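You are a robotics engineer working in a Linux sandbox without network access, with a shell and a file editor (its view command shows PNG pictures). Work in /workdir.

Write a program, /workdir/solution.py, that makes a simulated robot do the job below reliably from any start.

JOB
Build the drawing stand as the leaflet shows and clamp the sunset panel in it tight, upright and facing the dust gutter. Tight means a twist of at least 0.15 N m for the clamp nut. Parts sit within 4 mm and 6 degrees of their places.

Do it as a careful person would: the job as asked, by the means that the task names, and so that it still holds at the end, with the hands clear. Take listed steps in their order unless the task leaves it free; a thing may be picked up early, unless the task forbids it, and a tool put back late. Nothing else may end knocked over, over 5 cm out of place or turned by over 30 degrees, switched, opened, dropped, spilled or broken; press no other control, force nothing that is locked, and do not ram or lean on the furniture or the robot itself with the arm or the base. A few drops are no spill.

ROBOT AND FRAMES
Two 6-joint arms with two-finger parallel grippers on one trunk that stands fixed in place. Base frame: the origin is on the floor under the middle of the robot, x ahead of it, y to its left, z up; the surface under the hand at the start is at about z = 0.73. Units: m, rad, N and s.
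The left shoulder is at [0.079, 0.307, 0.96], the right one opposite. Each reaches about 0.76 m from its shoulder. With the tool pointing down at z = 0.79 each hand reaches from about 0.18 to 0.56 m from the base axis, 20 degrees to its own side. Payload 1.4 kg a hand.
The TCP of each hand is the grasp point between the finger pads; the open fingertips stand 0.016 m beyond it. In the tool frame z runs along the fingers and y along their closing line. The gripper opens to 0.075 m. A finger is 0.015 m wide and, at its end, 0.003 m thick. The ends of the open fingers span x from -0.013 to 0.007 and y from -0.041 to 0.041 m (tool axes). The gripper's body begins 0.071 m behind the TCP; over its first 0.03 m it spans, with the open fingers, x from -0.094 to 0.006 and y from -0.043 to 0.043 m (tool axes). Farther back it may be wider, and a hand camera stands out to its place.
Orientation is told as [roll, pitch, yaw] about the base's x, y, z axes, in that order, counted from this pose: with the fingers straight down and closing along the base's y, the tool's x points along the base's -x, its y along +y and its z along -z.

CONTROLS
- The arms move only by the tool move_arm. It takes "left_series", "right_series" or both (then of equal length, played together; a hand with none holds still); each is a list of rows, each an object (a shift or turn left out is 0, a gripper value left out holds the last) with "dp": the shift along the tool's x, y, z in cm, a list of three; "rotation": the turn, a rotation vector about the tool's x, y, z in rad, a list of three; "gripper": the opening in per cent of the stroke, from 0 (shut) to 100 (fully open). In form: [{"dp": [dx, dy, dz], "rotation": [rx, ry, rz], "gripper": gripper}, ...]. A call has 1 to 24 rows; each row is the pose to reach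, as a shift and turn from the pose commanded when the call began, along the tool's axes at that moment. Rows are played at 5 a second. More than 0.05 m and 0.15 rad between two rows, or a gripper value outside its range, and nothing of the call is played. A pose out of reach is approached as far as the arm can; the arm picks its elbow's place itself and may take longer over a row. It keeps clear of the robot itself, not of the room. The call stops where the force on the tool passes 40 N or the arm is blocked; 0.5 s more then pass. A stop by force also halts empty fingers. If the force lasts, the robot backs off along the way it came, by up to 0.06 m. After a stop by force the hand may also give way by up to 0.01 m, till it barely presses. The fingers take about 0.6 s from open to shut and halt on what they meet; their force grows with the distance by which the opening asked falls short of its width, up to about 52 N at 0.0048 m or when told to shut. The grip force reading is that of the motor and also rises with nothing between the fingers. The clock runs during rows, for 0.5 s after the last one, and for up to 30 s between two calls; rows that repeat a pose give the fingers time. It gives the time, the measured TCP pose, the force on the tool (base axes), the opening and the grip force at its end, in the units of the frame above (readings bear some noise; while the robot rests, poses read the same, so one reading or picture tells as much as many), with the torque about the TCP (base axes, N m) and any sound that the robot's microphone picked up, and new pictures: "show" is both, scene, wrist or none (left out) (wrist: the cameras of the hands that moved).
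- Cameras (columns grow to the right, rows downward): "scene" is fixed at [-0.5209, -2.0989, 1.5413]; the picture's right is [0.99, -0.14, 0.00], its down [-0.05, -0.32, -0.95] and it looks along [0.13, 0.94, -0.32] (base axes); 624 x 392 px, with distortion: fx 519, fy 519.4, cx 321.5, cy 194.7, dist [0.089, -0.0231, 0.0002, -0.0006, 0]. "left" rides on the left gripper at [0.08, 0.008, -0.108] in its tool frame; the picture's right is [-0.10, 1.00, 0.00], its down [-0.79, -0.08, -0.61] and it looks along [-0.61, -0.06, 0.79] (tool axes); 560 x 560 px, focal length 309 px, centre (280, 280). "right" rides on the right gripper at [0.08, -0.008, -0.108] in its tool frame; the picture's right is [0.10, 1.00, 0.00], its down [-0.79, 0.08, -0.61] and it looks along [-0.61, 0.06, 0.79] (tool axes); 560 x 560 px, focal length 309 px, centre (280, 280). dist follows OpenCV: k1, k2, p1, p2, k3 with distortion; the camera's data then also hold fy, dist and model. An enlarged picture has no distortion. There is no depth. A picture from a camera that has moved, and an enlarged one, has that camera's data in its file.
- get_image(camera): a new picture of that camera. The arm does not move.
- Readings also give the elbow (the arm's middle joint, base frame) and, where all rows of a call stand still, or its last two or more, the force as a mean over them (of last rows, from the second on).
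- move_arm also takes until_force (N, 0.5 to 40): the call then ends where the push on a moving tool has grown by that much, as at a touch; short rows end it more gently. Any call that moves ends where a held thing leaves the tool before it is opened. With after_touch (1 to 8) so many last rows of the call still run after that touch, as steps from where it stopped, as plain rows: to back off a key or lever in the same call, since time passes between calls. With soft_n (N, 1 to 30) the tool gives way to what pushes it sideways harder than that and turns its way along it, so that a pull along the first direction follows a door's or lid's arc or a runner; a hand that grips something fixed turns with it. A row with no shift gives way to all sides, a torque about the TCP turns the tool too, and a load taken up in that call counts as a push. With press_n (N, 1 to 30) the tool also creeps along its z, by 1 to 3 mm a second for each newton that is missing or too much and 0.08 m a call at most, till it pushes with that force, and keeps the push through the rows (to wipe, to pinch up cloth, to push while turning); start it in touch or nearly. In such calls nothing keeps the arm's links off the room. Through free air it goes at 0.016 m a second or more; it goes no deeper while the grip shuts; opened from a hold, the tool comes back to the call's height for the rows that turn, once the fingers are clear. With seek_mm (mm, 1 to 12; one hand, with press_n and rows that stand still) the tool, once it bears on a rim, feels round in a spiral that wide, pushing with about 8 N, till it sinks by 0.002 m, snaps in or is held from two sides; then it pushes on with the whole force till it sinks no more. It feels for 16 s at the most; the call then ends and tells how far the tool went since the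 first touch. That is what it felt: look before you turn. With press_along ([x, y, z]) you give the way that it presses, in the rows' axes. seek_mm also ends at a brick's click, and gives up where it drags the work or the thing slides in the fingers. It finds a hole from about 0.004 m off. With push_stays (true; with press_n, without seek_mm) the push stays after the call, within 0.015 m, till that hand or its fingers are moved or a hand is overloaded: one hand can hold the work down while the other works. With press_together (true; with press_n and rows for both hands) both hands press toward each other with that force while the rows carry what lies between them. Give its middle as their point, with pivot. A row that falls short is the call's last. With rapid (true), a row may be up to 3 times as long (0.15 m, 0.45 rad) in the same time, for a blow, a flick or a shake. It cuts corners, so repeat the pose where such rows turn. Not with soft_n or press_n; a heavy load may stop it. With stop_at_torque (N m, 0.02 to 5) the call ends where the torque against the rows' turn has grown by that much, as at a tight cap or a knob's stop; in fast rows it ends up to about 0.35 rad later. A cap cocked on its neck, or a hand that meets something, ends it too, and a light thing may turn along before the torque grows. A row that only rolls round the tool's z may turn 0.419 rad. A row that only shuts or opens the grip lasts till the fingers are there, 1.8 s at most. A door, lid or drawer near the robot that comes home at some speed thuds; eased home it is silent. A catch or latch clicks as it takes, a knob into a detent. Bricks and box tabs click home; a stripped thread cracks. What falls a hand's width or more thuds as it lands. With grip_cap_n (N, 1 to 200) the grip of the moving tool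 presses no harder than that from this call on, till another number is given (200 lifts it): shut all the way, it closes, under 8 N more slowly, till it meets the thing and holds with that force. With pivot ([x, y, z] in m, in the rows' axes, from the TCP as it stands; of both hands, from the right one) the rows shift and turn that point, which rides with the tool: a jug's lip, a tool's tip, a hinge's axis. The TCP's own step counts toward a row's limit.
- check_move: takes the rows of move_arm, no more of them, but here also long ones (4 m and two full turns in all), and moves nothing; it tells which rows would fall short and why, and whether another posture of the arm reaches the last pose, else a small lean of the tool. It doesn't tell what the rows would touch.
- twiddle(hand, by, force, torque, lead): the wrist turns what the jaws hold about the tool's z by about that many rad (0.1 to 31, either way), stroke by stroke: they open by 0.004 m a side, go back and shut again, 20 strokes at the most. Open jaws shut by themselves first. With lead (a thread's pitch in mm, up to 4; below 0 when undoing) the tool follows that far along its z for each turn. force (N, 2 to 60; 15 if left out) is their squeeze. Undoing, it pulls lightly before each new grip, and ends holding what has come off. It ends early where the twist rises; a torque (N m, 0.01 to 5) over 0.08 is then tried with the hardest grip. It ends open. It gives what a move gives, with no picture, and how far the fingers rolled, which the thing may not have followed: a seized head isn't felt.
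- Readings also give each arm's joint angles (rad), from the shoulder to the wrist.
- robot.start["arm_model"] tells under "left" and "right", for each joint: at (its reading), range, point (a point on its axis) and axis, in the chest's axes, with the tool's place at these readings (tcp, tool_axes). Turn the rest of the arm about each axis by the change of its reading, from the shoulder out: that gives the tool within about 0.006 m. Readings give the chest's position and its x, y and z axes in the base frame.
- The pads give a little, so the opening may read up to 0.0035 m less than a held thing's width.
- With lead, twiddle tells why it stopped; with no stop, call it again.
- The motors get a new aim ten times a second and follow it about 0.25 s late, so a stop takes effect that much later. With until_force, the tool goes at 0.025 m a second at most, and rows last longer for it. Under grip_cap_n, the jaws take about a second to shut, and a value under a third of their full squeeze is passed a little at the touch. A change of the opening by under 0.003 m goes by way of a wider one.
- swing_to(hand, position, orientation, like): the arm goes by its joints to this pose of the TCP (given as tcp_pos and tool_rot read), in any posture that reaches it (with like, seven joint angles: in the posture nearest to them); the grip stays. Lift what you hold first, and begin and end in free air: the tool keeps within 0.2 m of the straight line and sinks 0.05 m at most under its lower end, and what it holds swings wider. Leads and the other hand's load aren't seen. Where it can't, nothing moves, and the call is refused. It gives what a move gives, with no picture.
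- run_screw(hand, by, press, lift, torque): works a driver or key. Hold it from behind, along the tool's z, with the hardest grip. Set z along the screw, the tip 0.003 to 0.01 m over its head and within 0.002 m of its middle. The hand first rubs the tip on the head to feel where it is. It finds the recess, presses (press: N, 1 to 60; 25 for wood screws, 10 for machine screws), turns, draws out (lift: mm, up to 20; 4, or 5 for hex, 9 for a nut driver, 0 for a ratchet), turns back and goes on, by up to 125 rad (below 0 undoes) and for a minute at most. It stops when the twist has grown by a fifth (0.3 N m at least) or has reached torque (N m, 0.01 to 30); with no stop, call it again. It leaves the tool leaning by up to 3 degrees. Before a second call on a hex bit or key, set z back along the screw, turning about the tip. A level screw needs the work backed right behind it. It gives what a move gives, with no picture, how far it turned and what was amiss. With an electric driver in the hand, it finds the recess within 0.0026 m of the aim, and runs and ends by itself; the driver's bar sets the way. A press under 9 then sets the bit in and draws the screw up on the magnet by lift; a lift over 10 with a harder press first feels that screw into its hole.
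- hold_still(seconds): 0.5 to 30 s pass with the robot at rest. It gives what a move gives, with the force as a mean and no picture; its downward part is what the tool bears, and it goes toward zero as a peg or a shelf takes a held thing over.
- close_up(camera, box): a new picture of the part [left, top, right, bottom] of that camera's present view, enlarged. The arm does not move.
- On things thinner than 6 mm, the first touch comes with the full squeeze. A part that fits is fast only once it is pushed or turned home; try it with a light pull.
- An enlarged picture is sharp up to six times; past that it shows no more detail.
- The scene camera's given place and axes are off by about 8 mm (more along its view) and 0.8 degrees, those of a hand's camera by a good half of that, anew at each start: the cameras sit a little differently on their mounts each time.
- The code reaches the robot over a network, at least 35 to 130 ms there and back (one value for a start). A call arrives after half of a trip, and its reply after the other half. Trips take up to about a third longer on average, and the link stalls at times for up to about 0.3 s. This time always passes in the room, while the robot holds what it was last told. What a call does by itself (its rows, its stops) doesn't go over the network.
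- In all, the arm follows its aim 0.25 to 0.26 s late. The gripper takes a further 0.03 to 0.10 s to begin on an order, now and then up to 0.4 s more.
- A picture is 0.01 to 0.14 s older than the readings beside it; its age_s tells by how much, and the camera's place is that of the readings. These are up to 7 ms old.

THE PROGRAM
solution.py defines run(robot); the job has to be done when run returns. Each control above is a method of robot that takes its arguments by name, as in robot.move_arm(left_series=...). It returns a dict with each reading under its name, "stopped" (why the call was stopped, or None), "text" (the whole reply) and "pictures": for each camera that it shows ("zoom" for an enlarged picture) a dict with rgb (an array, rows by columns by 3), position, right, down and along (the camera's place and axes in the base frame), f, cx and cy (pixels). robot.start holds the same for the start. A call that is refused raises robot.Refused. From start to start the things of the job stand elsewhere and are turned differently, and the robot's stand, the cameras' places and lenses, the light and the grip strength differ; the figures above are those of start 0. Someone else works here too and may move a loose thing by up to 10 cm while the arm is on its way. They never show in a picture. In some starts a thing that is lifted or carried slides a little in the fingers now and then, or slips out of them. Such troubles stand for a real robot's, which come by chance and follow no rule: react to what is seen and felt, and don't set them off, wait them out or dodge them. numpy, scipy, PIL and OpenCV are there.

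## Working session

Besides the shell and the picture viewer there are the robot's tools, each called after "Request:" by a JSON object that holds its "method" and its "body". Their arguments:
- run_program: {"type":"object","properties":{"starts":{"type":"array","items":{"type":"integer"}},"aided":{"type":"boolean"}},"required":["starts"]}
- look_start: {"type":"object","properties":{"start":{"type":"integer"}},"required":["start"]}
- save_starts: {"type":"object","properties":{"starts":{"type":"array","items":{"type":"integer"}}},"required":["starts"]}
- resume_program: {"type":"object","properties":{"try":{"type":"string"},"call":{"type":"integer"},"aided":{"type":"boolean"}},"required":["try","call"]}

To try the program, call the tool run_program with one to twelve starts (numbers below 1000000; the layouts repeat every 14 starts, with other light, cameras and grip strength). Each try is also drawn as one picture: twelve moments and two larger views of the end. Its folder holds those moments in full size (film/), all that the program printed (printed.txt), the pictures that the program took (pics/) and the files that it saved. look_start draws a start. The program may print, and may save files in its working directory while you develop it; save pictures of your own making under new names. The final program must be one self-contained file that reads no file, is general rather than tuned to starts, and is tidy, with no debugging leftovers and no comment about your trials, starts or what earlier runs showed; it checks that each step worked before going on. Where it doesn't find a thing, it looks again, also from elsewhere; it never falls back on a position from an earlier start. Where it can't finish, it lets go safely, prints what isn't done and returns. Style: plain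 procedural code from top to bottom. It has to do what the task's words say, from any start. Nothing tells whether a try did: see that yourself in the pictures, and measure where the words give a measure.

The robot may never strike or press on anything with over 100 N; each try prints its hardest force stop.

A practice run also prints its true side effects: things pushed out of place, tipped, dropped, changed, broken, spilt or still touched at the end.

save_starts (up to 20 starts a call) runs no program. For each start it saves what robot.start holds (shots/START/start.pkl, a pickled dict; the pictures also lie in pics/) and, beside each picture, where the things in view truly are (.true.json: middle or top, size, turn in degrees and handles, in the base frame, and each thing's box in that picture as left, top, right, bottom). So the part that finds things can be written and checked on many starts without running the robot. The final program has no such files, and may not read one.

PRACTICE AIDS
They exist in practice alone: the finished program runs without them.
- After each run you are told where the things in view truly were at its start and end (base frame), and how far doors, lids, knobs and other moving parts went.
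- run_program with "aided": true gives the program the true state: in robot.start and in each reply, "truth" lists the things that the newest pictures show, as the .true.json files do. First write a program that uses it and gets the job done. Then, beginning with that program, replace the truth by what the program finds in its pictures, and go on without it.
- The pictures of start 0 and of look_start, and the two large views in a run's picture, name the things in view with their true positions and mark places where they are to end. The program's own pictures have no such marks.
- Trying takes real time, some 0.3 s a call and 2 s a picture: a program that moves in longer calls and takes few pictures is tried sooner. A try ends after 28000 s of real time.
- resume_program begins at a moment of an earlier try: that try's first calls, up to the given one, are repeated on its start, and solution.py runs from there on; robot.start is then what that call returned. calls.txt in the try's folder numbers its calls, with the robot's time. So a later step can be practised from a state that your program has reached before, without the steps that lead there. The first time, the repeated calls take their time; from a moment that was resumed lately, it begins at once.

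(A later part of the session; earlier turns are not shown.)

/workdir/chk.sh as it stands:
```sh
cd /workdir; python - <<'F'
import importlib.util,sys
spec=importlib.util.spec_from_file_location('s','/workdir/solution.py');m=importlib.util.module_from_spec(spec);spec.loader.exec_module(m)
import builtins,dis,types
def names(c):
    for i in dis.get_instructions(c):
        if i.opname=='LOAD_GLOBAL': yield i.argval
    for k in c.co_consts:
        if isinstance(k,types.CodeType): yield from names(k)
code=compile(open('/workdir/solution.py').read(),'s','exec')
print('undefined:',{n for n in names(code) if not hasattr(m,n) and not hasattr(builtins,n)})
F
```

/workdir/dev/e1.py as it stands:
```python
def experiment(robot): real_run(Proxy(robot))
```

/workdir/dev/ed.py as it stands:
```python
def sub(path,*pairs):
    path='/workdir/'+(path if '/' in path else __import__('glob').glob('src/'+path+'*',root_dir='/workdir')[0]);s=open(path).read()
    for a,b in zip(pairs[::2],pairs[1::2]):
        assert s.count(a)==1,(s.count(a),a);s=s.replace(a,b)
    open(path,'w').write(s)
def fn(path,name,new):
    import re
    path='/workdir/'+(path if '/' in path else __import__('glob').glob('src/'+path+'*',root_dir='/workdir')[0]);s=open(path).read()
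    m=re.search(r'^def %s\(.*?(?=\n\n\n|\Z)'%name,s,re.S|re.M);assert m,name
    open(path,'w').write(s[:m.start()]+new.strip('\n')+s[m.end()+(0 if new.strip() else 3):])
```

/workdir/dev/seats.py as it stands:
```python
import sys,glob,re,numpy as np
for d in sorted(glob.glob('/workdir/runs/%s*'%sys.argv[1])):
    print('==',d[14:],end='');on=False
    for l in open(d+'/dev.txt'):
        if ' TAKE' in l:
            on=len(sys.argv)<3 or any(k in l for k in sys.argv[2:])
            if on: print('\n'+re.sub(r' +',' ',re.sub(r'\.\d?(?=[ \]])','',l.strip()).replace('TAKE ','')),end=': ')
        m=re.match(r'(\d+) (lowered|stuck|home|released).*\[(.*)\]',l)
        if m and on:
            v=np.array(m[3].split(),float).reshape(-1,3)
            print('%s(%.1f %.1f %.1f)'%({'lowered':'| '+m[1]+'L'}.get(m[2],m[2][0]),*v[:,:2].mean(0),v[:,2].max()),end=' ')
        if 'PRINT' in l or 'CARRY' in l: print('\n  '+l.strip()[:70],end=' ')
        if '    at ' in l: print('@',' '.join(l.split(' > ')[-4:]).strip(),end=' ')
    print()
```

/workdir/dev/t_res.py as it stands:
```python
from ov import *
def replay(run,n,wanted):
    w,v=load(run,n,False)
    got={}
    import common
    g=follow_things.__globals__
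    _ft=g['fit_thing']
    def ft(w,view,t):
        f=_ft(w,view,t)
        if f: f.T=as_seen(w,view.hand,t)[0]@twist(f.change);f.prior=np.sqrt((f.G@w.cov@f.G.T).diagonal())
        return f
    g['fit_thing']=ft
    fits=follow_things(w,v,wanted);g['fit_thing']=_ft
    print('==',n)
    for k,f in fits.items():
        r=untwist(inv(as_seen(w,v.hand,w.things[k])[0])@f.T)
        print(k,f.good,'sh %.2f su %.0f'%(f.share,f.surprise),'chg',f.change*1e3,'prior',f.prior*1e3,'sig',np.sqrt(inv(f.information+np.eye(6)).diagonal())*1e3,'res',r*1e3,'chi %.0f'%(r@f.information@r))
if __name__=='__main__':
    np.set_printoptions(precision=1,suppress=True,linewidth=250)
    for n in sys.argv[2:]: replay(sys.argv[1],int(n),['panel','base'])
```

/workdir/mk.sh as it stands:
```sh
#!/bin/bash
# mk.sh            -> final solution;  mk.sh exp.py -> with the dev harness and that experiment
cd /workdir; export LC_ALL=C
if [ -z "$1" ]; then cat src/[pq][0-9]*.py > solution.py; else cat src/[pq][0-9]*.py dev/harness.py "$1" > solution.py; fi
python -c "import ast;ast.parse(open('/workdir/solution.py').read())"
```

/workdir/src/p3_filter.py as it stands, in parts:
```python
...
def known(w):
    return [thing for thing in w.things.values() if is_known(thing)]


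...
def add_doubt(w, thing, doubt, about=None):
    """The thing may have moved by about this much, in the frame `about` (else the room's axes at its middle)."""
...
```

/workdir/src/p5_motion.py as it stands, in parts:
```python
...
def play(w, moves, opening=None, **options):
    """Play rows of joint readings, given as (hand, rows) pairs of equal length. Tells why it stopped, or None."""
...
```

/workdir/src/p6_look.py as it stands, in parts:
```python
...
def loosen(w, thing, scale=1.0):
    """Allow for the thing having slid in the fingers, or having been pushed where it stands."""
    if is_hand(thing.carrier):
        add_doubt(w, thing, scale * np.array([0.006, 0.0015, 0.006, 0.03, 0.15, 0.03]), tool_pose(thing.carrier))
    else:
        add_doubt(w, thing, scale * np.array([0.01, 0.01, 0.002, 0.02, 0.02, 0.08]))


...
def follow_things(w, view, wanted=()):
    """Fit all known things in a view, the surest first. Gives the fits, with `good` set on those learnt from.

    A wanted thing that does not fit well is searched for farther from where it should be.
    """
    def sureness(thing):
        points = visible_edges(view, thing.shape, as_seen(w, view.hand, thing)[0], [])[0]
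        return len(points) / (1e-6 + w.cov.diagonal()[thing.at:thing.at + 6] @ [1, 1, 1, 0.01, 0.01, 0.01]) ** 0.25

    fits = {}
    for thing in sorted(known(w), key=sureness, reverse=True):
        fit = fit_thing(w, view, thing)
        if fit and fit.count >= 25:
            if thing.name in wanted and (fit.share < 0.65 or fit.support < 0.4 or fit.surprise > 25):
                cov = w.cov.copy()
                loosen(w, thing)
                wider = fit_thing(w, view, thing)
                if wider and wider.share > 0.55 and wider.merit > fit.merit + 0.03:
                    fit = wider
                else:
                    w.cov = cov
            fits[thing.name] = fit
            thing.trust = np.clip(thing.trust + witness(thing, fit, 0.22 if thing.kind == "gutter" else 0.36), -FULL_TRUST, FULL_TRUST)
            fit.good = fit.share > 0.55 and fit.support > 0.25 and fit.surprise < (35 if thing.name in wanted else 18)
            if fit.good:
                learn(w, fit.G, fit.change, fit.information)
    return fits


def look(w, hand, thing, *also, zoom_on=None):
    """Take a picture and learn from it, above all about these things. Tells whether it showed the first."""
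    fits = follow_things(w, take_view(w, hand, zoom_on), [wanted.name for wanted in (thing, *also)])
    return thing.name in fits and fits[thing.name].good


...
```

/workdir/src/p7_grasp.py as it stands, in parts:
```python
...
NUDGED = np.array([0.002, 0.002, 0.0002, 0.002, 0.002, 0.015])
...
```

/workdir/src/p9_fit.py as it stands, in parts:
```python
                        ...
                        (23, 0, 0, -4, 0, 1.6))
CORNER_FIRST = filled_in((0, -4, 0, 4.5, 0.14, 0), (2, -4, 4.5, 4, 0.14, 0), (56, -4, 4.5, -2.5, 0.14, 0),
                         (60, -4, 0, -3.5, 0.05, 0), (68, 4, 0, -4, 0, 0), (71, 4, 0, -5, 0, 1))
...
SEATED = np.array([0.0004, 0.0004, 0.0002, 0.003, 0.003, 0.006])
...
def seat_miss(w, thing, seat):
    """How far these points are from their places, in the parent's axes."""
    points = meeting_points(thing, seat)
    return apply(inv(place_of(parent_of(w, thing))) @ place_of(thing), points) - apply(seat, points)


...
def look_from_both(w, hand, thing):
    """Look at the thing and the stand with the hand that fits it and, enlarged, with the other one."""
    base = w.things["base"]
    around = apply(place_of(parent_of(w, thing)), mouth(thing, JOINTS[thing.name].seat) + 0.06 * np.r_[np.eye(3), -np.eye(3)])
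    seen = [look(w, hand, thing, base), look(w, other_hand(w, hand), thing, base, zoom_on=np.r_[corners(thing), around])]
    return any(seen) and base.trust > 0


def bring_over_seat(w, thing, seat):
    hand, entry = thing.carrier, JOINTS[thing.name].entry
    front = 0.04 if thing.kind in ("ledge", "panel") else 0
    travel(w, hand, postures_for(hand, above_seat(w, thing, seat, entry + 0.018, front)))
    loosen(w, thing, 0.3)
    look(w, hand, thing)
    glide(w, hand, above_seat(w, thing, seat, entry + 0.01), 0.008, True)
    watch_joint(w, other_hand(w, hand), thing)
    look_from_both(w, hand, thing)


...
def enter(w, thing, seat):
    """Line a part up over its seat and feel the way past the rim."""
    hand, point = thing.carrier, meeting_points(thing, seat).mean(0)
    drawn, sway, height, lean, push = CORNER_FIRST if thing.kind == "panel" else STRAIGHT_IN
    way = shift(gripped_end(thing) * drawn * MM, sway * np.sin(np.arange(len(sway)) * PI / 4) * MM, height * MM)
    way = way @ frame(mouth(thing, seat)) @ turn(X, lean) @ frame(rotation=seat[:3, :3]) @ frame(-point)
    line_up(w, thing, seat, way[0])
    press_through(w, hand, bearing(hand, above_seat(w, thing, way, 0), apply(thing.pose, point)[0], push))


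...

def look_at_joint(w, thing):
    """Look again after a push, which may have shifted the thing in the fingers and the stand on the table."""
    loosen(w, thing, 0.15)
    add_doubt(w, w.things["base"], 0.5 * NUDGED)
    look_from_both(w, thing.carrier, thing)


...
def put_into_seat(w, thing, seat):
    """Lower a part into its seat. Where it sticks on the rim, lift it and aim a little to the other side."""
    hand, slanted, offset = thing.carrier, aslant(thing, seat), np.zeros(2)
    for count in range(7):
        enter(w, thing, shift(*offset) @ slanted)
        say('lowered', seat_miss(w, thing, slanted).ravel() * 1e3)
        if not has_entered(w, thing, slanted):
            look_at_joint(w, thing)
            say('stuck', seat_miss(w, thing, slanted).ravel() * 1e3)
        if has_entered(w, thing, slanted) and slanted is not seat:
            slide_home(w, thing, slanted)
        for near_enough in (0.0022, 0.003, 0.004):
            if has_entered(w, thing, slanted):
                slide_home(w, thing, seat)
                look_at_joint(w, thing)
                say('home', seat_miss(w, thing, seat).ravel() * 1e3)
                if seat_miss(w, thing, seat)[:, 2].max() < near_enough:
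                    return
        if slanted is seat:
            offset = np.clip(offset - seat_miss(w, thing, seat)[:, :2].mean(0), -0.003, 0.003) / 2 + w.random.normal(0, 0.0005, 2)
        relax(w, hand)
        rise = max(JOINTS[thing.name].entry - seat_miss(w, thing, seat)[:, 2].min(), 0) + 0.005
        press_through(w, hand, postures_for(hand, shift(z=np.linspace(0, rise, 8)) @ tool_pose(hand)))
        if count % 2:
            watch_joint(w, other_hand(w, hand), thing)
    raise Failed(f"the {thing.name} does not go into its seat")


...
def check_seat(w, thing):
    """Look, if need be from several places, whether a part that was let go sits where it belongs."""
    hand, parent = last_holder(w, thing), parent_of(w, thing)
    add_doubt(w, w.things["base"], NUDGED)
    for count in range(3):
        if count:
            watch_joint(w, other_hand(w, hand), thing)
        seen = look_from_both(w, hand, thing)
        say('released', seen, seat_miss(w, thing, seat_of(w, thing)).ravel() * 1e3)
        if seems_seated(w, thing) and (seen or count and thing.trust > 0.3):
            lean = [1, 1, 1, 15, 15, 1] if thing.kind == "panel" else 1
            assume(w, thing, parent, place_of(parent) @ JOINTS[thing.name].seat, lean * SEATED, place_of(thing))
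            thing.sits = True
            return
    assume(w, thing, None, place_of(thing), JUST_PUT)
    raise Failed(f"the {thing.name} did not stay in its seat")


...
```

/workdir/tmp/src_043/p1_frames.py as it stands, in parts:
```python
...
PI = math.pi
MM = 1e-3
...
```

```bash
cd /workdir/dev; python - <<'E'
from ed import *
sub('p6_','''    A wanted thing that does not fit well is searched for farther from where it should be.
''','''    A wanted thing that does not fit well is searched for farther from where it should be, unless what it carries did fit.
''','''            if thing.name in wanted and (fit.share < 0.65 or fit.support < 0.4 or fit.surprise > 25):
''','''            vouched = any(other.good and w.things[name].carrier is thing for name, other in fits.items())
            if thing.name in wanted and not vouched and (fit.share < 0.65 or fit.support < 0.4 or fit.surprise > 25):
''')
sub('p9','''sway * np.sin(np.arange(len(sway)) * PI / 4) * MM''','''-sway * (np.sin(np.arange(len(sway)) * PI / 4) + 0.25) * MM''',
'(2, -4, 4.5, 4, 0.14, 0), (56, -4, 4.5, -2.5','(2, -4, 5.5, 4, 0.14, 0), (56, -4, 5.5, -2.5',
'''        if slanted is seat:
            offset = np.clip(offset - seat_miss(w, thing, seat)[:, :2].mean(0), -0.003, 0.003) / 2 + w.random.normal(0, 0.0005, 2)
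''','''        offset = np.clip(offset - seat_miss(w, thing, slanted)[:, :2].mean(0), -0.003, 0.003) / 2 + w.random.normal(0, 0.0005, 2)
        offset[0] *= thing.kind != "panel"
''')
fn('p9','look_at_joint','''
def allow_for_nudges(w):
    """The stand may have been shifted on the table, and its parts within their play."""
    add_doubt(w, w.things["base"], 0.5 * NUDGED)
    for part in known(w):
        if part.sits:
            add_doubt(w, part, SEATED * ([3, 3, 1, 3, 2, 1] if part.kind in ("post", "rail") else 1))


def look_at_joint(w, thing):
    """Look again after a push."""
    loosen(w, thing, 0.15)
    allow_for_nudges(w)
    look_from_both(w, thing.carrier, thing)
''')
sub('p9','''    add_doubt(w, w.things["base"], NUDGED)
    for count in range(3):''','''    allow_for_nudges(w)
    for count in range(3):''','''    loosen(w, thing, 0.3)
    look(w, hand, thing)''','''    loosen(w, thing, 0.3)
    allow_for_nudges(w)
    look(w, hand, thing)''')
E
OMP_NUM_THREADS=1 python t_res.py 046_start27 676 | cut -c1-220;OMP_NUM_THREADS=1 python t_res.py 044_start28 418 423 431 | cut -c1-220
```

```text
== 676
ledge True sh 0.99 su 5 chg [-1.7 -0.9  0.2  0.6 -0.1  5.9] prior [0.9 0.7 0.4 2.3 1.7 3. ] sig [0.2 0.3 0.2 5.2 7.9 8.4] res [-0.1 -0.2  0.2  0.6 -0.3  1.2] chi 4
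panel True sh 0.80 su 12 chg [ 1.3  0.1 -0.3 -0.5 -0.2 -0.6] prior [0.6 0.3 0.6 2.4 6.  2.5] sig [0.2 0.3 0.2 3.7 1.8 7.1] res [ 0.  -0.   0.   0.3  0.2  0.5] chi 0
base False sh 0.33 su 0 chg [ 0.   0.  -0.   0.2 -0.1 -0.2] prior [0.1 0.2 0.1 1.6 1.3 1.4] sig [ 1.9  2.3  2.1 10.9 28.3 33.1] res [-0.   0.   0.   0.8 -0.4  0.2] chi 0
board False sh 0.55 su 4 chg [ 0.1  0.3  0.2  0.1  0.9 -1.2] prior [0.5 0.4 0.3 0.8 0.9 1.3] sig [1000.   255.8  203.8  950.   279.9  362.3] res [ 0.   0.2  0.2  0.2  0.7 -0.8] chi 3
gutter True sh 0.99 su 1 chg [ 0.   0.  -0.  -0.8  0.3 -0.4] prior [0.1 0.2 0.2 1.7 1.3 1.3] sig [ 1.3  0.8  1.   7.2 30.8 26.1] res [-0.  0.  0. -0. -0. -0.] chi 0
== 418
ledge True sh 0.95 su 1 chg [-0.5  0.6 -0.  -0.6 -0.3  2.1] prior [0.9 1.1 0.6 2.2 1.9 2.9] sig [ 0.2  0.4  0.4  8.3 10.3  6.8] res [-0.1 -0.   0.1 -0.2 -0.1  0.5] chi 1
rail True sh 0.70 su 2 chg [ 0.2 -0.  -0.1  0.4  0.5 -0.5] prior [0.2 0.3 0.2 2.8 1.9 2.4] sig [ 0.2  1.   0.4 43.6  4.2 10.1] res [-0.   0.  -0.   0.2  0.1  0.2] chi 0
base True sh 0.96 su 0 chg [ 0.1 -0.   0.  -0.1 -0.3 -0. ] prior [0.1 0.1 0.2 1.3 0.9 0.9] sig [ 0.9  1.3  1.2 16.5 15.4  8.1] res [ 0.   0.1 -0.1  0.1 -0.   0.2] chi 0
clamp True sh 0.91 su 0 chg [ 0.  -0.1  0.  -0.   0.  -0. ] prior [0.4 0.3 0.4 2.  1.7 2.2] sig [11.1  1.8  5.8 21.8 13.8 15.9] res [ 0.1 -0.  -0.  -0.  -0.   0. ] chi 0
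gutter True sh 1.00 su 1 chg [-0.  -0.1  0.  -0.5 -0.1  0. ] prior [0.1 0.1 0.2 2.6 1.2 0.7] sig [ 2.   0.9  1.7  7.8 48.1 24.7] res [-0.  0. -0. -0. -0. -0.] chi 0
panel True sh 0.87 su 3 chg [ 0.1 -5.   0.9 -0.4 -1.7 51.9] prior [ 11.    3.5  15.8  31.1 152.1  30. ] sig [0.1 0.3 0.2 2.4 1.5 3.5] res [-0.  0.  0. -0.  0.  0.] chi 0
== 423
ledge True sh 0.96 su 1 chg [-0.5  0.6  0.1 -0.  -0.1  1.7] prior [0.9 1.1 0.6 2.1 1.8 2.9] sig [0.1 0.4 0.4 9.  9.9 6.4] res [-0.1  0.1  0.   0.2  0.   0.5] chi 2
panel True sh 0.80 su 4 chg [ 1.8 -5.1  3.7 -0.1 -1.9 51.6] prior [ 10.9   3.6  14.6  31.  149.9  30. ] sig [0.1 0.3 0.2 2.5 1.6 3.4] res [ 0.  0.  0. -0.  0.  0.] chi 0
rail True sh 0.94 su 2 chg [ 0.1  0.1  0.   0.5  1.6 -1.6] prior [0.2 0.2 0.2 2.7 1.7 2.2] sig [ 0.2  0.8  0.4 36.7  3.4  6.9] res [-0.   0.  -0.   0.6  0.2  0.1] chi 0
base True sh 0.94 su 0 chg [ 0.1 -0.   0.  -0.1 -0.2 -0. ] prior [0.1 0.1 0.1 1.2 0.8 0.8] sig [ 0.9  1.2  1.1 16.4 18.7  8.1] res [-0.   0.1 -0.   0.5  0.2  0. ] chi 0
gutter True sh 1.00 su 1 chg [-0.  -0.1  0.  -0.6 -0.1  0.2] prior [0.1 0.1 0.2 2.5 1.1 0.8] sig [ 1.3  0.8  1.6  7.3 26.7 13.6] res [-0.  -0.   0.   0.3  0.2  0.1] chi 0
clamp True sh 0.94 su 0 chg [-0.  -0.  -0.2 -0.1  0.4  0. ] prior [0.3 0.2 0.4 2.  1.6 2.2] sig [10.8  1.8  5.7 22.1 13.6 16.2] res [ 0. -0.  0. -0. -0. -0.] chi 0
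== 431
ledge True sh 0.93 su 2 chg [-0.4 -0.3 -0.1 -0.5 -0.6  2.4] prior [1.1 1.2 0.6 2.3 2.1 3.3] sig [0.1 0.4 0.4 9.8 9.9 6.2] res [ 0.1  0.3 -0.3 -0.9 -0.3 -0.2] chi 3
panel True sh 0.70 su 7 chg [ 0.6 -0.4 -0.6  2.5 -5.3  0.1] prior [ 1.3  0.2  1.5  2.2 13.4  1.5] sig [0.2 0.5 0.2 4.6 2.3 6.4] res [-0.  -0.   0.   0.1 -0.2 -0.5] chi 0
base True sh 0.77 su 1 chg [-0.1  0.  -0.1 -0.   0.4  0.1] prior [0.1 0.2 0.2 1.5 1.1 1.1] sig [ 0.9  3.7  2.  42.4 13.6 21.3] res [ 0.   0.1  0.   0.3 -0.2 -0.4] chi 0
clamp True sh 0.94 su 1 chg [-0.   0.7 -0.1  0.3  0.3  1.1] prior [0.4 0.6 0.4 2.  1.7 2.3] sig [10.7  1.8  5.6 21.2 13.5 14.3] res [ 0.   0.  -0.  -0.1 -0.   0. ] chi 0
gutter True sh 0.76 su 1 chg [-0.  -0.1 -0.  -1.4 -0.1  0.2] prior [0.1 0.1 0.2 2.4 1.1 1. ] sig [ 3.7  1.7  3.3 13.3 83.3 42.8] res [-0.  0. -0.  0.  0.  0.] chi 0
```

```bash
cd /workdir; ./mk.sh dev/e1.py; ./chk.sh
```

```text
undefined: set()
```

Request:
{"method": "run_program", "body": {"starts": [40,41,42,48]}}

```text
start 40: the program ran to its end; ended at 1236 s after 674 calls; force stops 0; side effects: none; picture: runs/047_start40/film.png
truly, at the start (base frame, m): stand base middle [0.439, -0.037, 0.761], turned 16.0 degrees; stand post middle [0.467, -0.275, 0.748], turned -180.0 degrees; stand post middle [0.523, -0.275, 0.748], turned -180.0 degrees; head rail middle [0.745, -0.348, 0.762], turned 94.0 degrees; grooved ledge middle [0.477, 0.235, 0.751], turned -90.0 degrees; dust gutter middle [0.598, 0.248, 0.749], turned -106.0 degrees; sunset panel middle [0.659, -0.225, 0.829], turned -90.0 degrees; panel clamp middle [0.359, 0.212, 0.741], turned -99.0 degrees; clamp nut middle [0.549, -0.407, 0.739], turned 103.0 degrees; press nut middle [0.485, 0.4, 0.737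], turned -90.0 degrees; press nut middle [0.485, 0.47, 0.737], turned -90.0 degrees; rammer middle [0.552, 0.435, 0.756], turned -90.0 degrees; rammer middle [0.552, 0.383, 0.756], turned -90.0 degrees; rammer middle [0.552, 0.487, 0.756], turned -90.0 degrees; rammer holder middle [0.575, 0.435, 0.74], turned -90.0 degrees; rammer middle [0.598, 0.409, 0.756], turned -90.0 degrees
truly, at the end (base frame, m): stand base middle [0.328, -0.098, 0.752], turned -91.0 degrees; stand post middle [0.367, -0.169, 0.835], turned -92.0 degrees; stand post middle [0.369, -0.029, 0.835], turned -91.0 degrees; head rail middle [0.368, -0.098, 0.934], turned -91.0 degrees; grooved ledge middle [0.34, -0.099, 0.772], turned -91.0 degrees; dust gutter middle [0.292, -0.097, 0.765], turned 89.0 degrees; sunset panel middle [0.35, -0.1, 0.85], turned -91.0 degrees; panel clamp middle [0.36, -0.097, 0.931], turned -91.0 degrees; clamp nut middle [0.368, -0.098, 0.949], turned -64.0 degrees; press nut middle [0.485, 0.4, 0.737], turned -90.0 degrees; press nut middle [0.485, 0.47, 0.737], turned -90.0 degrees; rammer middle [0.552, 0.383, 0.756], turned -90.0 degrees; rammer middle [0.552, 0.435, 0.756], turned -90.0 degrees; rammer middle [0.552, 0.487, 0.756], turned -90.0 degrees; rammer middle [0.598, 0.409, 0.756], turned -90.0 degrees; rammer holder middle [0.575, 0.435, 0.74], turned -90.0 degrees
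Trouble: the nut does not go into its seat
The stand is built and the panel is clamped; the nut took 0.34 N m.

start 41: the program ran to its end; ended at 1221 s after 636 calls; force stops 0; side effects: none; picture: runs/047_start41/film.png
truly, at the start (base frame, m): stand base middle [0.525, 0.053, 0.761], turned 3.0 degrees; stand post middle [0.483, -0.192, 0.748], turned -179.0 degrees; stand post middle [0.539, -0.191, 0.748], turned -179.0 degrees; head rail middle [0.604, -0.332, 0.761], turned -81.0 degrees; grooved ledge middle [0.346, 0.259, 0.742], turned -126.0 degrees; dust gutter middle [0.484, 0.337, 0.749], turned 105.0 degrees; sunset panel middle [0.674, -0.138, 0.829], turned -89.0 degrees; panel clamp middle [0.673, 0.201, 0.75], turned 101.0 degrees; clamp nut middle [0.334, -0.026, 0.737], turned -49.0 degrees; slotted block middle [0.672, -0.138, 0.753], turned -89.0 degrees; drawing board middle [0.693, 0.062, 0.734], turned -89.0 degrees
truly, at the end (base frame, m): stand base middle [0.33, -0.1, 0.752], turned -88.0 degrees; stand post middle [0.372, -0.168, 0.835], turned 91.0 degrees; stand post middle [0.368, -0.028, 0.835], turned -89.0 degrees; head rail middle [0.37, -0.098, 0.934], turned -89.0 degrees; grooved ledge middle [0.342, -0.099, 0.772], turned -89.0 degrees; dust gutter middle [0.295, -0.101, 0.765], turned 92.0 degrees; sunset panel middle [0.352, -0.097, 0.85], turned -89.0 degrees; panel clamp middle [0.362, -0.098, 0.931], turned -88.0 degrees; clamp nut middle [0.37, -0.098, 0.949], turned 46.0 degrees; press nut middle [0.485, 0.57, 0.737], turned -90.0 degrees
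Trouble: no hand can bring the panel from where it is to the stand
The stand is built and the panel is clamped; the nut took 0.41 N m.

start 42: the program ran to its end; ended at 1076 s after 573 calls; force stops 0; side effects: none; picture: runs/047_start42/film.png
truly, at the start (base frame, m): stand base middle [0.411, 0.019, 0.759], turned -160.0 degrees; stand post middle [0.467, -0.275, 0.748], turned -180.0 degrees; stand post middle [0.523, -0.275, 0.748], turned -180.0 degrees; head rail middle [0.579, -0.275, 0.762], turned -90.0 degrees; grooved ledge middle [0.409, 0.205, 0.749], turned -175.0 degrees; dust gutter middle [0.545, 0.235, 0.749], turned -90.0 degrees; sunset panel middle [0.659, -0.225, 0.829], turned -90.0 degrees; panel clamp middle [0.672, 0.112, 0.75], turned 14.0 degrees; clamp nut middle [0.592, -0.465, 0.737], turned 171.0 degrees; press nut middle [0.485, 0.4, 0.737], turned -90.0 degrees; press nut middle [0.485, 0.47, 0.737], turned -90.0 degrees; rammer middle [0.552, 0.435, 0.756], turned -90.0 degrees; rammer middle [0.552, 0.383, 0.756], turned -90.0 degrees; rammer middle [0.552, 0.487, 0.756], turned -90.0 degrees; rammer holder middle [0.575, 0.435, 0.74], turned -90.0 degrees; rammer middle [0.598, 0.409, 0.756], turned -90.0 degrees
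truly, at the end (base frame, m): stand base middle [0.326, -0.104, 0.752], turned -91.0 degrees; stand post middle [0.364, -0.174, 0.835], turned -92.0 degrees; stand post middle [0.367, -0.035, 0.835], turned -92.0 degrees; head rail middle [0.366, -0.104, 0.933], turned -92.0 degrees; dust gutter middle [0.29, -0.104, 0.765], turned 89.0 degrees; sunset panel middle [0.348, -0.107, 0.85], turned -92.0 degrees; panel clamp middle [0.358, -0.104, 0.931], turned -91.0 degrees; clamp nut middle [0.366, -0.104, 0.949], turned 65.0 degrees; rammer middle [0.552, 0.383, 0.756], turned -90.0 degrees
Trouble: no hand can bring the panel from where it is to the stand
The stand is built and the panel is clamped; the nut took 0.40 N m.

start 48: the program ran to its end; ended at 1451 s after 773 calls; force stops 0; side effects: none; picture: runs/047_start48/film.png
truly, at the start (base frame, m): stand base middle [0.344, -0.092, 0.76], turned 6.0 degrees; stand post middle [0.379, -0.329, 0.748], turned 177.0 degrees; stand post middle [0.435, -0.332, 0.748], turned 177.0 degrees; head rail middle [0.491, -0.335, 0.762], turned -93.0 degrees; grooved ledge middle [0.547, -0.016, 0.751], turned -78.0 degrees; dust gutter middle [0.31, 0.127, 0.744], turned -121.0 degrees; sunset panel middle [0.573, -0.29, 0.829], turned -93.0 degrees; panel clamp middle [0.495, 0.254, 0.75], turned 20.0 degrees; clamp nut middle [0.648, -0.433, 0.746], turned 121.0 degrees; slotted block middle [0.571, -0.289, 0.753], turned -93.0 degrees; drawing board middle [0.607, -0.091, 0.734], turned -93.0 degrees; press nut middle [0.435, 0.35, 0.737], turned -90.0 degrees; rammer middle [0.502, 0.333, 0.756], turned -90.0 degrees
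truly, at the end (base frame, m): stand base middle [0.279, -0.104, 0.752], turned -93.0 degrees; stand post middle [0.323, -0.036, 0.835], turned -94.0 degrees; stand post middle [0.315, -0.176, 0.835], turned -93.0 degrees; head rail middle [0.319, -0.106, 0.933], turned -94.0 degrees; grooved ledge middle [0.291, -0.105, 0.772], turned -93.0 degrees; dust gutter middle [0.243, -0.102, 0.765], turned -93.0 degrees; sunset panel middle [0.301, -0.107, 0.85], turned -94.0 degrees; panel clamp middle [0.311, -0.105, 0.931], turned -93.0 degrees; clamp nut middle [0.319, -0.106, 0.949], turned 164.0 degrees; press nut middle [0.435, 0.35, 0.737], turned -90.0 degrees; press nut middle [0.435, 0.42, 0.737], turned -90.0 degrees; rammer middle [0.502, 0.385, 0.756], turned -90.0 degrees; rammer middle [0.502, 0.333, 0.756], turned -90.0 degrees; rammer middle [0.502, 0.437, 0.756], turned -90.0 degrees; rammer middle [0.548, 0.359, 0.756], turned -90.0 degrees; rammer holder middle [0.525, 0.385, 0.74], turned -90.0 degrees
Trouble: the pictures do not show the clamp over its seat
Trouble: the left arm did not get there (it fell short)
The stand is built and the panel is clamped; the nut took 0.43 N m.
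```

```bash
cd /workdir; python dev/seats.py 047 | cut -c1-330; grep END runs/047*/dev.txt
```

```text
== 047_start40
  26 CARRY [436.4 -38.5 740.3] [350.1  40.  735.5] cost 3.3 
  43 CARRY [350.8  42.9 737.6] [ 325. -100.  730.] cost 1.5 
63 post 1 right [ 0 9 -70 -1643 1643 855] skew 0.00 cost 1 True: | 86L(1.2 0.0 16.3) h(0.4 -0.2 1.0) r(0.4 -0.3 0.9) 
97 post 2 right [ 0 8 71 -681 -681 -1461] skew 0.00 cost 0 True: | 119L(1.1 -0.8 15.3) h(0.7 -0.2 0.9) r(0.8 -0.3 0.6) 
130 ledge left [ -31 0 21 0 -174 0 ] skew 0.00 cost 3 True: | 153L(-0.7 -0.4 8.2) h(-0.2 -0.4 0.7) r(-0.2 -0.3 0.5) 
162 gutter left [ 1 -0 22 273 -0 3129] skew 0.15 cost 1 True: r(-0.1 -0.5 1.0) 
200 rail right [ 4 -8 43 1078 -622 1868] skew 0.15 cost 6 [ 495 -180 739]: 
217 rail right [-0 0 20 0 -0 0] skew 0.00 cost 0 True: | 237L(0.6 0.9 15.7) h(-0.9 -0.1 0.7) r(-0.6 -0.1 0.7) 
247 panel right [ 86 0 59 0 959 0 ] skew 0.50 cost 2 True: | 272L(3.9 0.2 10.9) h(0.0 0.1 0.4) r(0.5 0.2 0.6) 
285 clamp left [ -3 0 20 0 -523 0 ] skew 0.00 cost 0 True: | 307L(-1.8 -1.0 18.6) h(-0.7 -0.2 0.6) r(0.1 -0.3 0.1) 
318 nut right [ 0 1 18 -91 158 1044] skew 0.00 cost 0 True: | 341L(0.2 1.6 6.1) h(0.2 1.6 6.3) h(-0.8 1.1 6.7) h(-4.7 2.3 9.4) | 362L(1.6 1.7 7.3) h(1.2 2.6 6.5) h(-2.5 4.7 9.4) | 385L(1.5 0.3 8.3) s(0.4 -3.3 9.3) | 405L(-0.8 4.5 9.4) s(0.4 2.8 9.5) | 420L(-0.7 1.2 6.8) h(-0.5 3.0 6.6) h(-2.8 1.2 9.5) | 439L(2.5 -0.2 8.2) s(2.8 
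  453 PRINT Trouble: the nut does not go into its seat @ next_move add_part fit_part put_into_seat 
487 nut right [ -0 -1 18 182 105 -2088] skew 0.00 cost 0 True: | 509L(0.3 -0.8 4.6) h(0.2 -0.0 -0.3) r(1.4 3.9 -1.3) 
  674 PRINT The stand is built and the panel is clamped; the nut took 0. 
== 047_start41
26 nut left [ 0 -0 19 0 -0 2356] skew 0.00 cost 21 [320 90 730]: 
  41 CARRY [523.2  53.7 739.4] [350.1 -40.  735.2] cost 5.4 
  60 CARRY [344.5 -39.2 737.4] [ 325. -100.  730.] cost 2.7 
81 post 1 right [ 0 8 -71 -1702 1702 793] skew 0.00 cost 0 True: | 104L(1.5 4.9 19.4) s(1.1 -1.8 21.4) | 117L(0.6 0.1 15.8) h(0.1 -0.2 1.1) r(0.1 -0.4 0.9) 
128 post 2 right [ 0 9 -39 -815 -815 -1412] skew 0.00 cost 0 True: | 150L(-0.1 -0.2 15.0) h(0.3 -0.1 1.0) r(0.3 0.2 0.7) 
160 ledge left [ -31 0 21 0 -174 0 ] skew 0.15 cost 4 True: | 185L(-1.1 -0.3 11.2) h(0.3 -0.1 0.8) r(0.1 0.0 0.1) 
195 gutter left [ 0 -0 23 0 -0 3141] skew 0.00 cost 0 True: r(0.6 0.4 0.5) 
238 rail right [-0 0 20 0 -0 0] skew 0.15 cost 0 True: | 264L(-1.1 -0.6 14.0) h(-2.3 -0.9 1.2) r(-0.2 -0.2 0.7) 
  274 PRINT Trouble: no hand can bring the panel from where it is to the @ next_move next_move add_part plan_move 
301 panel left [ -90 0 72 0 -1309 0 ] skew 0.40 cost 2 True: | 345L(-0.5 3.2 15.1) s(1.2 4.0 15.7) | 356L(-3.6 -0.2 11.5) h(-0.7 -0.2 0.2) r(-1.0 0.1 -0.3) 
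395 clamp left [ 0 3 21 -546 -546 -1500] skew 0.00 cost 2 [495 45 739]: 
410 clamp left [ -3 0 20 0 -523 0 ] skew 0.00 cost 0 True: | 432L(-1.4 0.2 20.2) h(-1.2 1.1 -0.0) r(-0.8 0.8 -0.1) 
443 nut right [ -1 -1 18 205 85 -2348] skew 0.00 cost 0 True: | 477L(0.4 -1.1 3.3) h(0.6 -0.0 0.5) r(0.2 -0.1 0.2) 
  636 PRINT The stand is built and the panel is clamped; the nut took 0. 
== 047_start42
  26 CARRY [411.4  18.9 738.6] [ 325. -100.  730.] cost 2.0 
44 post 1 right [ 0 9 -70 -1643 1643 855] skew 0.00 cost 1 True: | 67L(-0.1 5.0 20.0) s(1.8 -1.1 21.0) | 84L(-0.2 1.9 17.5) h(0.6 -0.6 0.6) r(0.6 -0.4 0.7) 
95 post 2 right [ 0 8 71 -681 -681 -1461] skew 0.00 cost 0 True: | 126L(0.8 -0.1 16.3) h(0.4 -0.4 0.8) r(0.5 -0.2 0.7) 
137 ledge left [ 0 -0 22 0 -0 3141] skew 0.00 cost 5 [285 180 730]: 
153 ledge right [ 31 -0 21 273 -0 3129] skew 0.00 cost 3 True: | 179L(0.1 -0.8 9.1) h(0.1 -0.0 0.7) r(0.4 -0.2 0.4) 
188 gutter left [ -1 0 22 0 -174 0 ] skew 0.00 cost 0 True: r(1.8 -0.6 1.5) 
223 rail right [ 0 -0 20 137 -0 3138] skew 0.15 cost 1 True: | 244L(-0.2 -1.1 16.1) h(-0.1 0.4 0.8) r(0.0 0.3 0.3) 
  254 PRINT Trouble: no hand can bring the panel from where it is to the @ next_move next_move add_part plan_move 
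281 panel right [ 86 0 59 0 959 0 ] skew 0.50 cost 2 True: | 304L(3.3 0.2 11.6) h(2.1 -0.7 -1.6) r(1.9 0.0 1.5) 
318 clamp left [ -4 0 18 0 -872 0 ] skew 0.00 cost 0 True: | 360L(-2.9 -2.0 17.5) h(-0.7 -0.5 0.2) r(-0.7 -0.5 0.1) 
370 nut right [ -0 2 20 -159 122 1827] skew 0.00 cost 0 True: | 407L(-0.1 -1.7 3.9) h(0.2 0.2 0.7) r(0.1 0.0 0.3) 
  573 PRINT The stand is built and the panel is clamped; the nut took 0. 
== 047_start48
  26 CARRY [344.1 -92.6 739. ] [ 288. -100.  730.] cost 2.0 
45 post 1 right [ 0 8 -71 -1702 1702 793] skew 0.00 cost 1 True: | 70L(0.3 -0.2 14.8) h(-0.2 0.1 1.1) r(-0.2 0.1 1.2) 
80 post 2 right [ 0 8 71 -681 -681 -1461] skew 0.00 cost 1 True: | 120L(0.6 -0.5 15.3) h(0.3 -0.2 0.6) r(0.8 -0.4 0.3) 
131 ledge right [ 4 -0 26 680 -0 3067] skew 0.15 cost 4 True: | 154L(0.9 -0.2 11.1) h(0.6 0.3 0.1) r(0.5 0.3 -0.1) 
164 gutter left [-0 0 23 0 -0 0] skew 0.00 cost 0 True: r(-0.7 -0.3 -0.2) 
197 rail right [ -3 0 18 0 -698 0 ] skew 0.00 cost 0 True: | 223L(2.6 -1.1 15.7) h(2.5 -1.4 1.9) r(-2.0 -0.8 0.4) 
233 panel right [ 84 0 61 0 523 0 ] skew 0.30 cost 1 True: | 262L(3.1 0.9 11.3) h(1.2 0.3 0.5) r(1.5 -0.2 0.2) 
275 clamp left [ -2 0 20 0 -436 0 ] skew 0.00 cost 0 True: | 319L(1.6 -0.5 21.8) h(0.1 10.2 19.1) | 345L(-0.3 2.4 20.0) h(5.2 9.0 17.5) | 375L(-1.3 -0.5 21.7) h(-2.3 10.2 17.9) | 400L(0.7 1.6 22.2) h(0.9 1.3 22.3) h(5.1 5.1 20.2) h(2.6 13.4 19.1) | 433L(1.4 -0.9 22.2) h(1.6 3.8 21.9) h(1.8 8.2 19.4) 
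  470 PRINT Trouble: the pictures do not show the clamp over its seat @ fit_part put_into_seat enter line_up 
  471 PRINT Trouble: the left arm did not get there (it fell short) @ put_aside put_down travel go_through | 554L(1.0 0.0 25.7) s(1.5 4.8 26.5) | 563L(-0.7 0.2 25.4) s(-0.2 -2.5 26.5) | 573L(-1.8 0.0 18.4) h(0.5 -0.6 0.9) r(-0.2 -0.4 -0.1) 
583 nut right [ 4 -1 19 624 -82 2816] skew 0.15 cost 1 True: | 605L(2.6 -1.4 5.5) h(-0.1 -0.5 0.5) r(-0.1 -0.1 0.4) 
  773 PRINT The stand is built and the panel is clamped; the nut took 0. 
runs/047_start40/dev.txt:674 END real 1735s cpu 208
runs/047_start41/dev.txt:636 END real 1613s cpu 196
runs/047_start42/dev.txt:573 END real 1486s cpu 158
runs/047_start48/dev.txt:773 END real 2325s cpu 215
```

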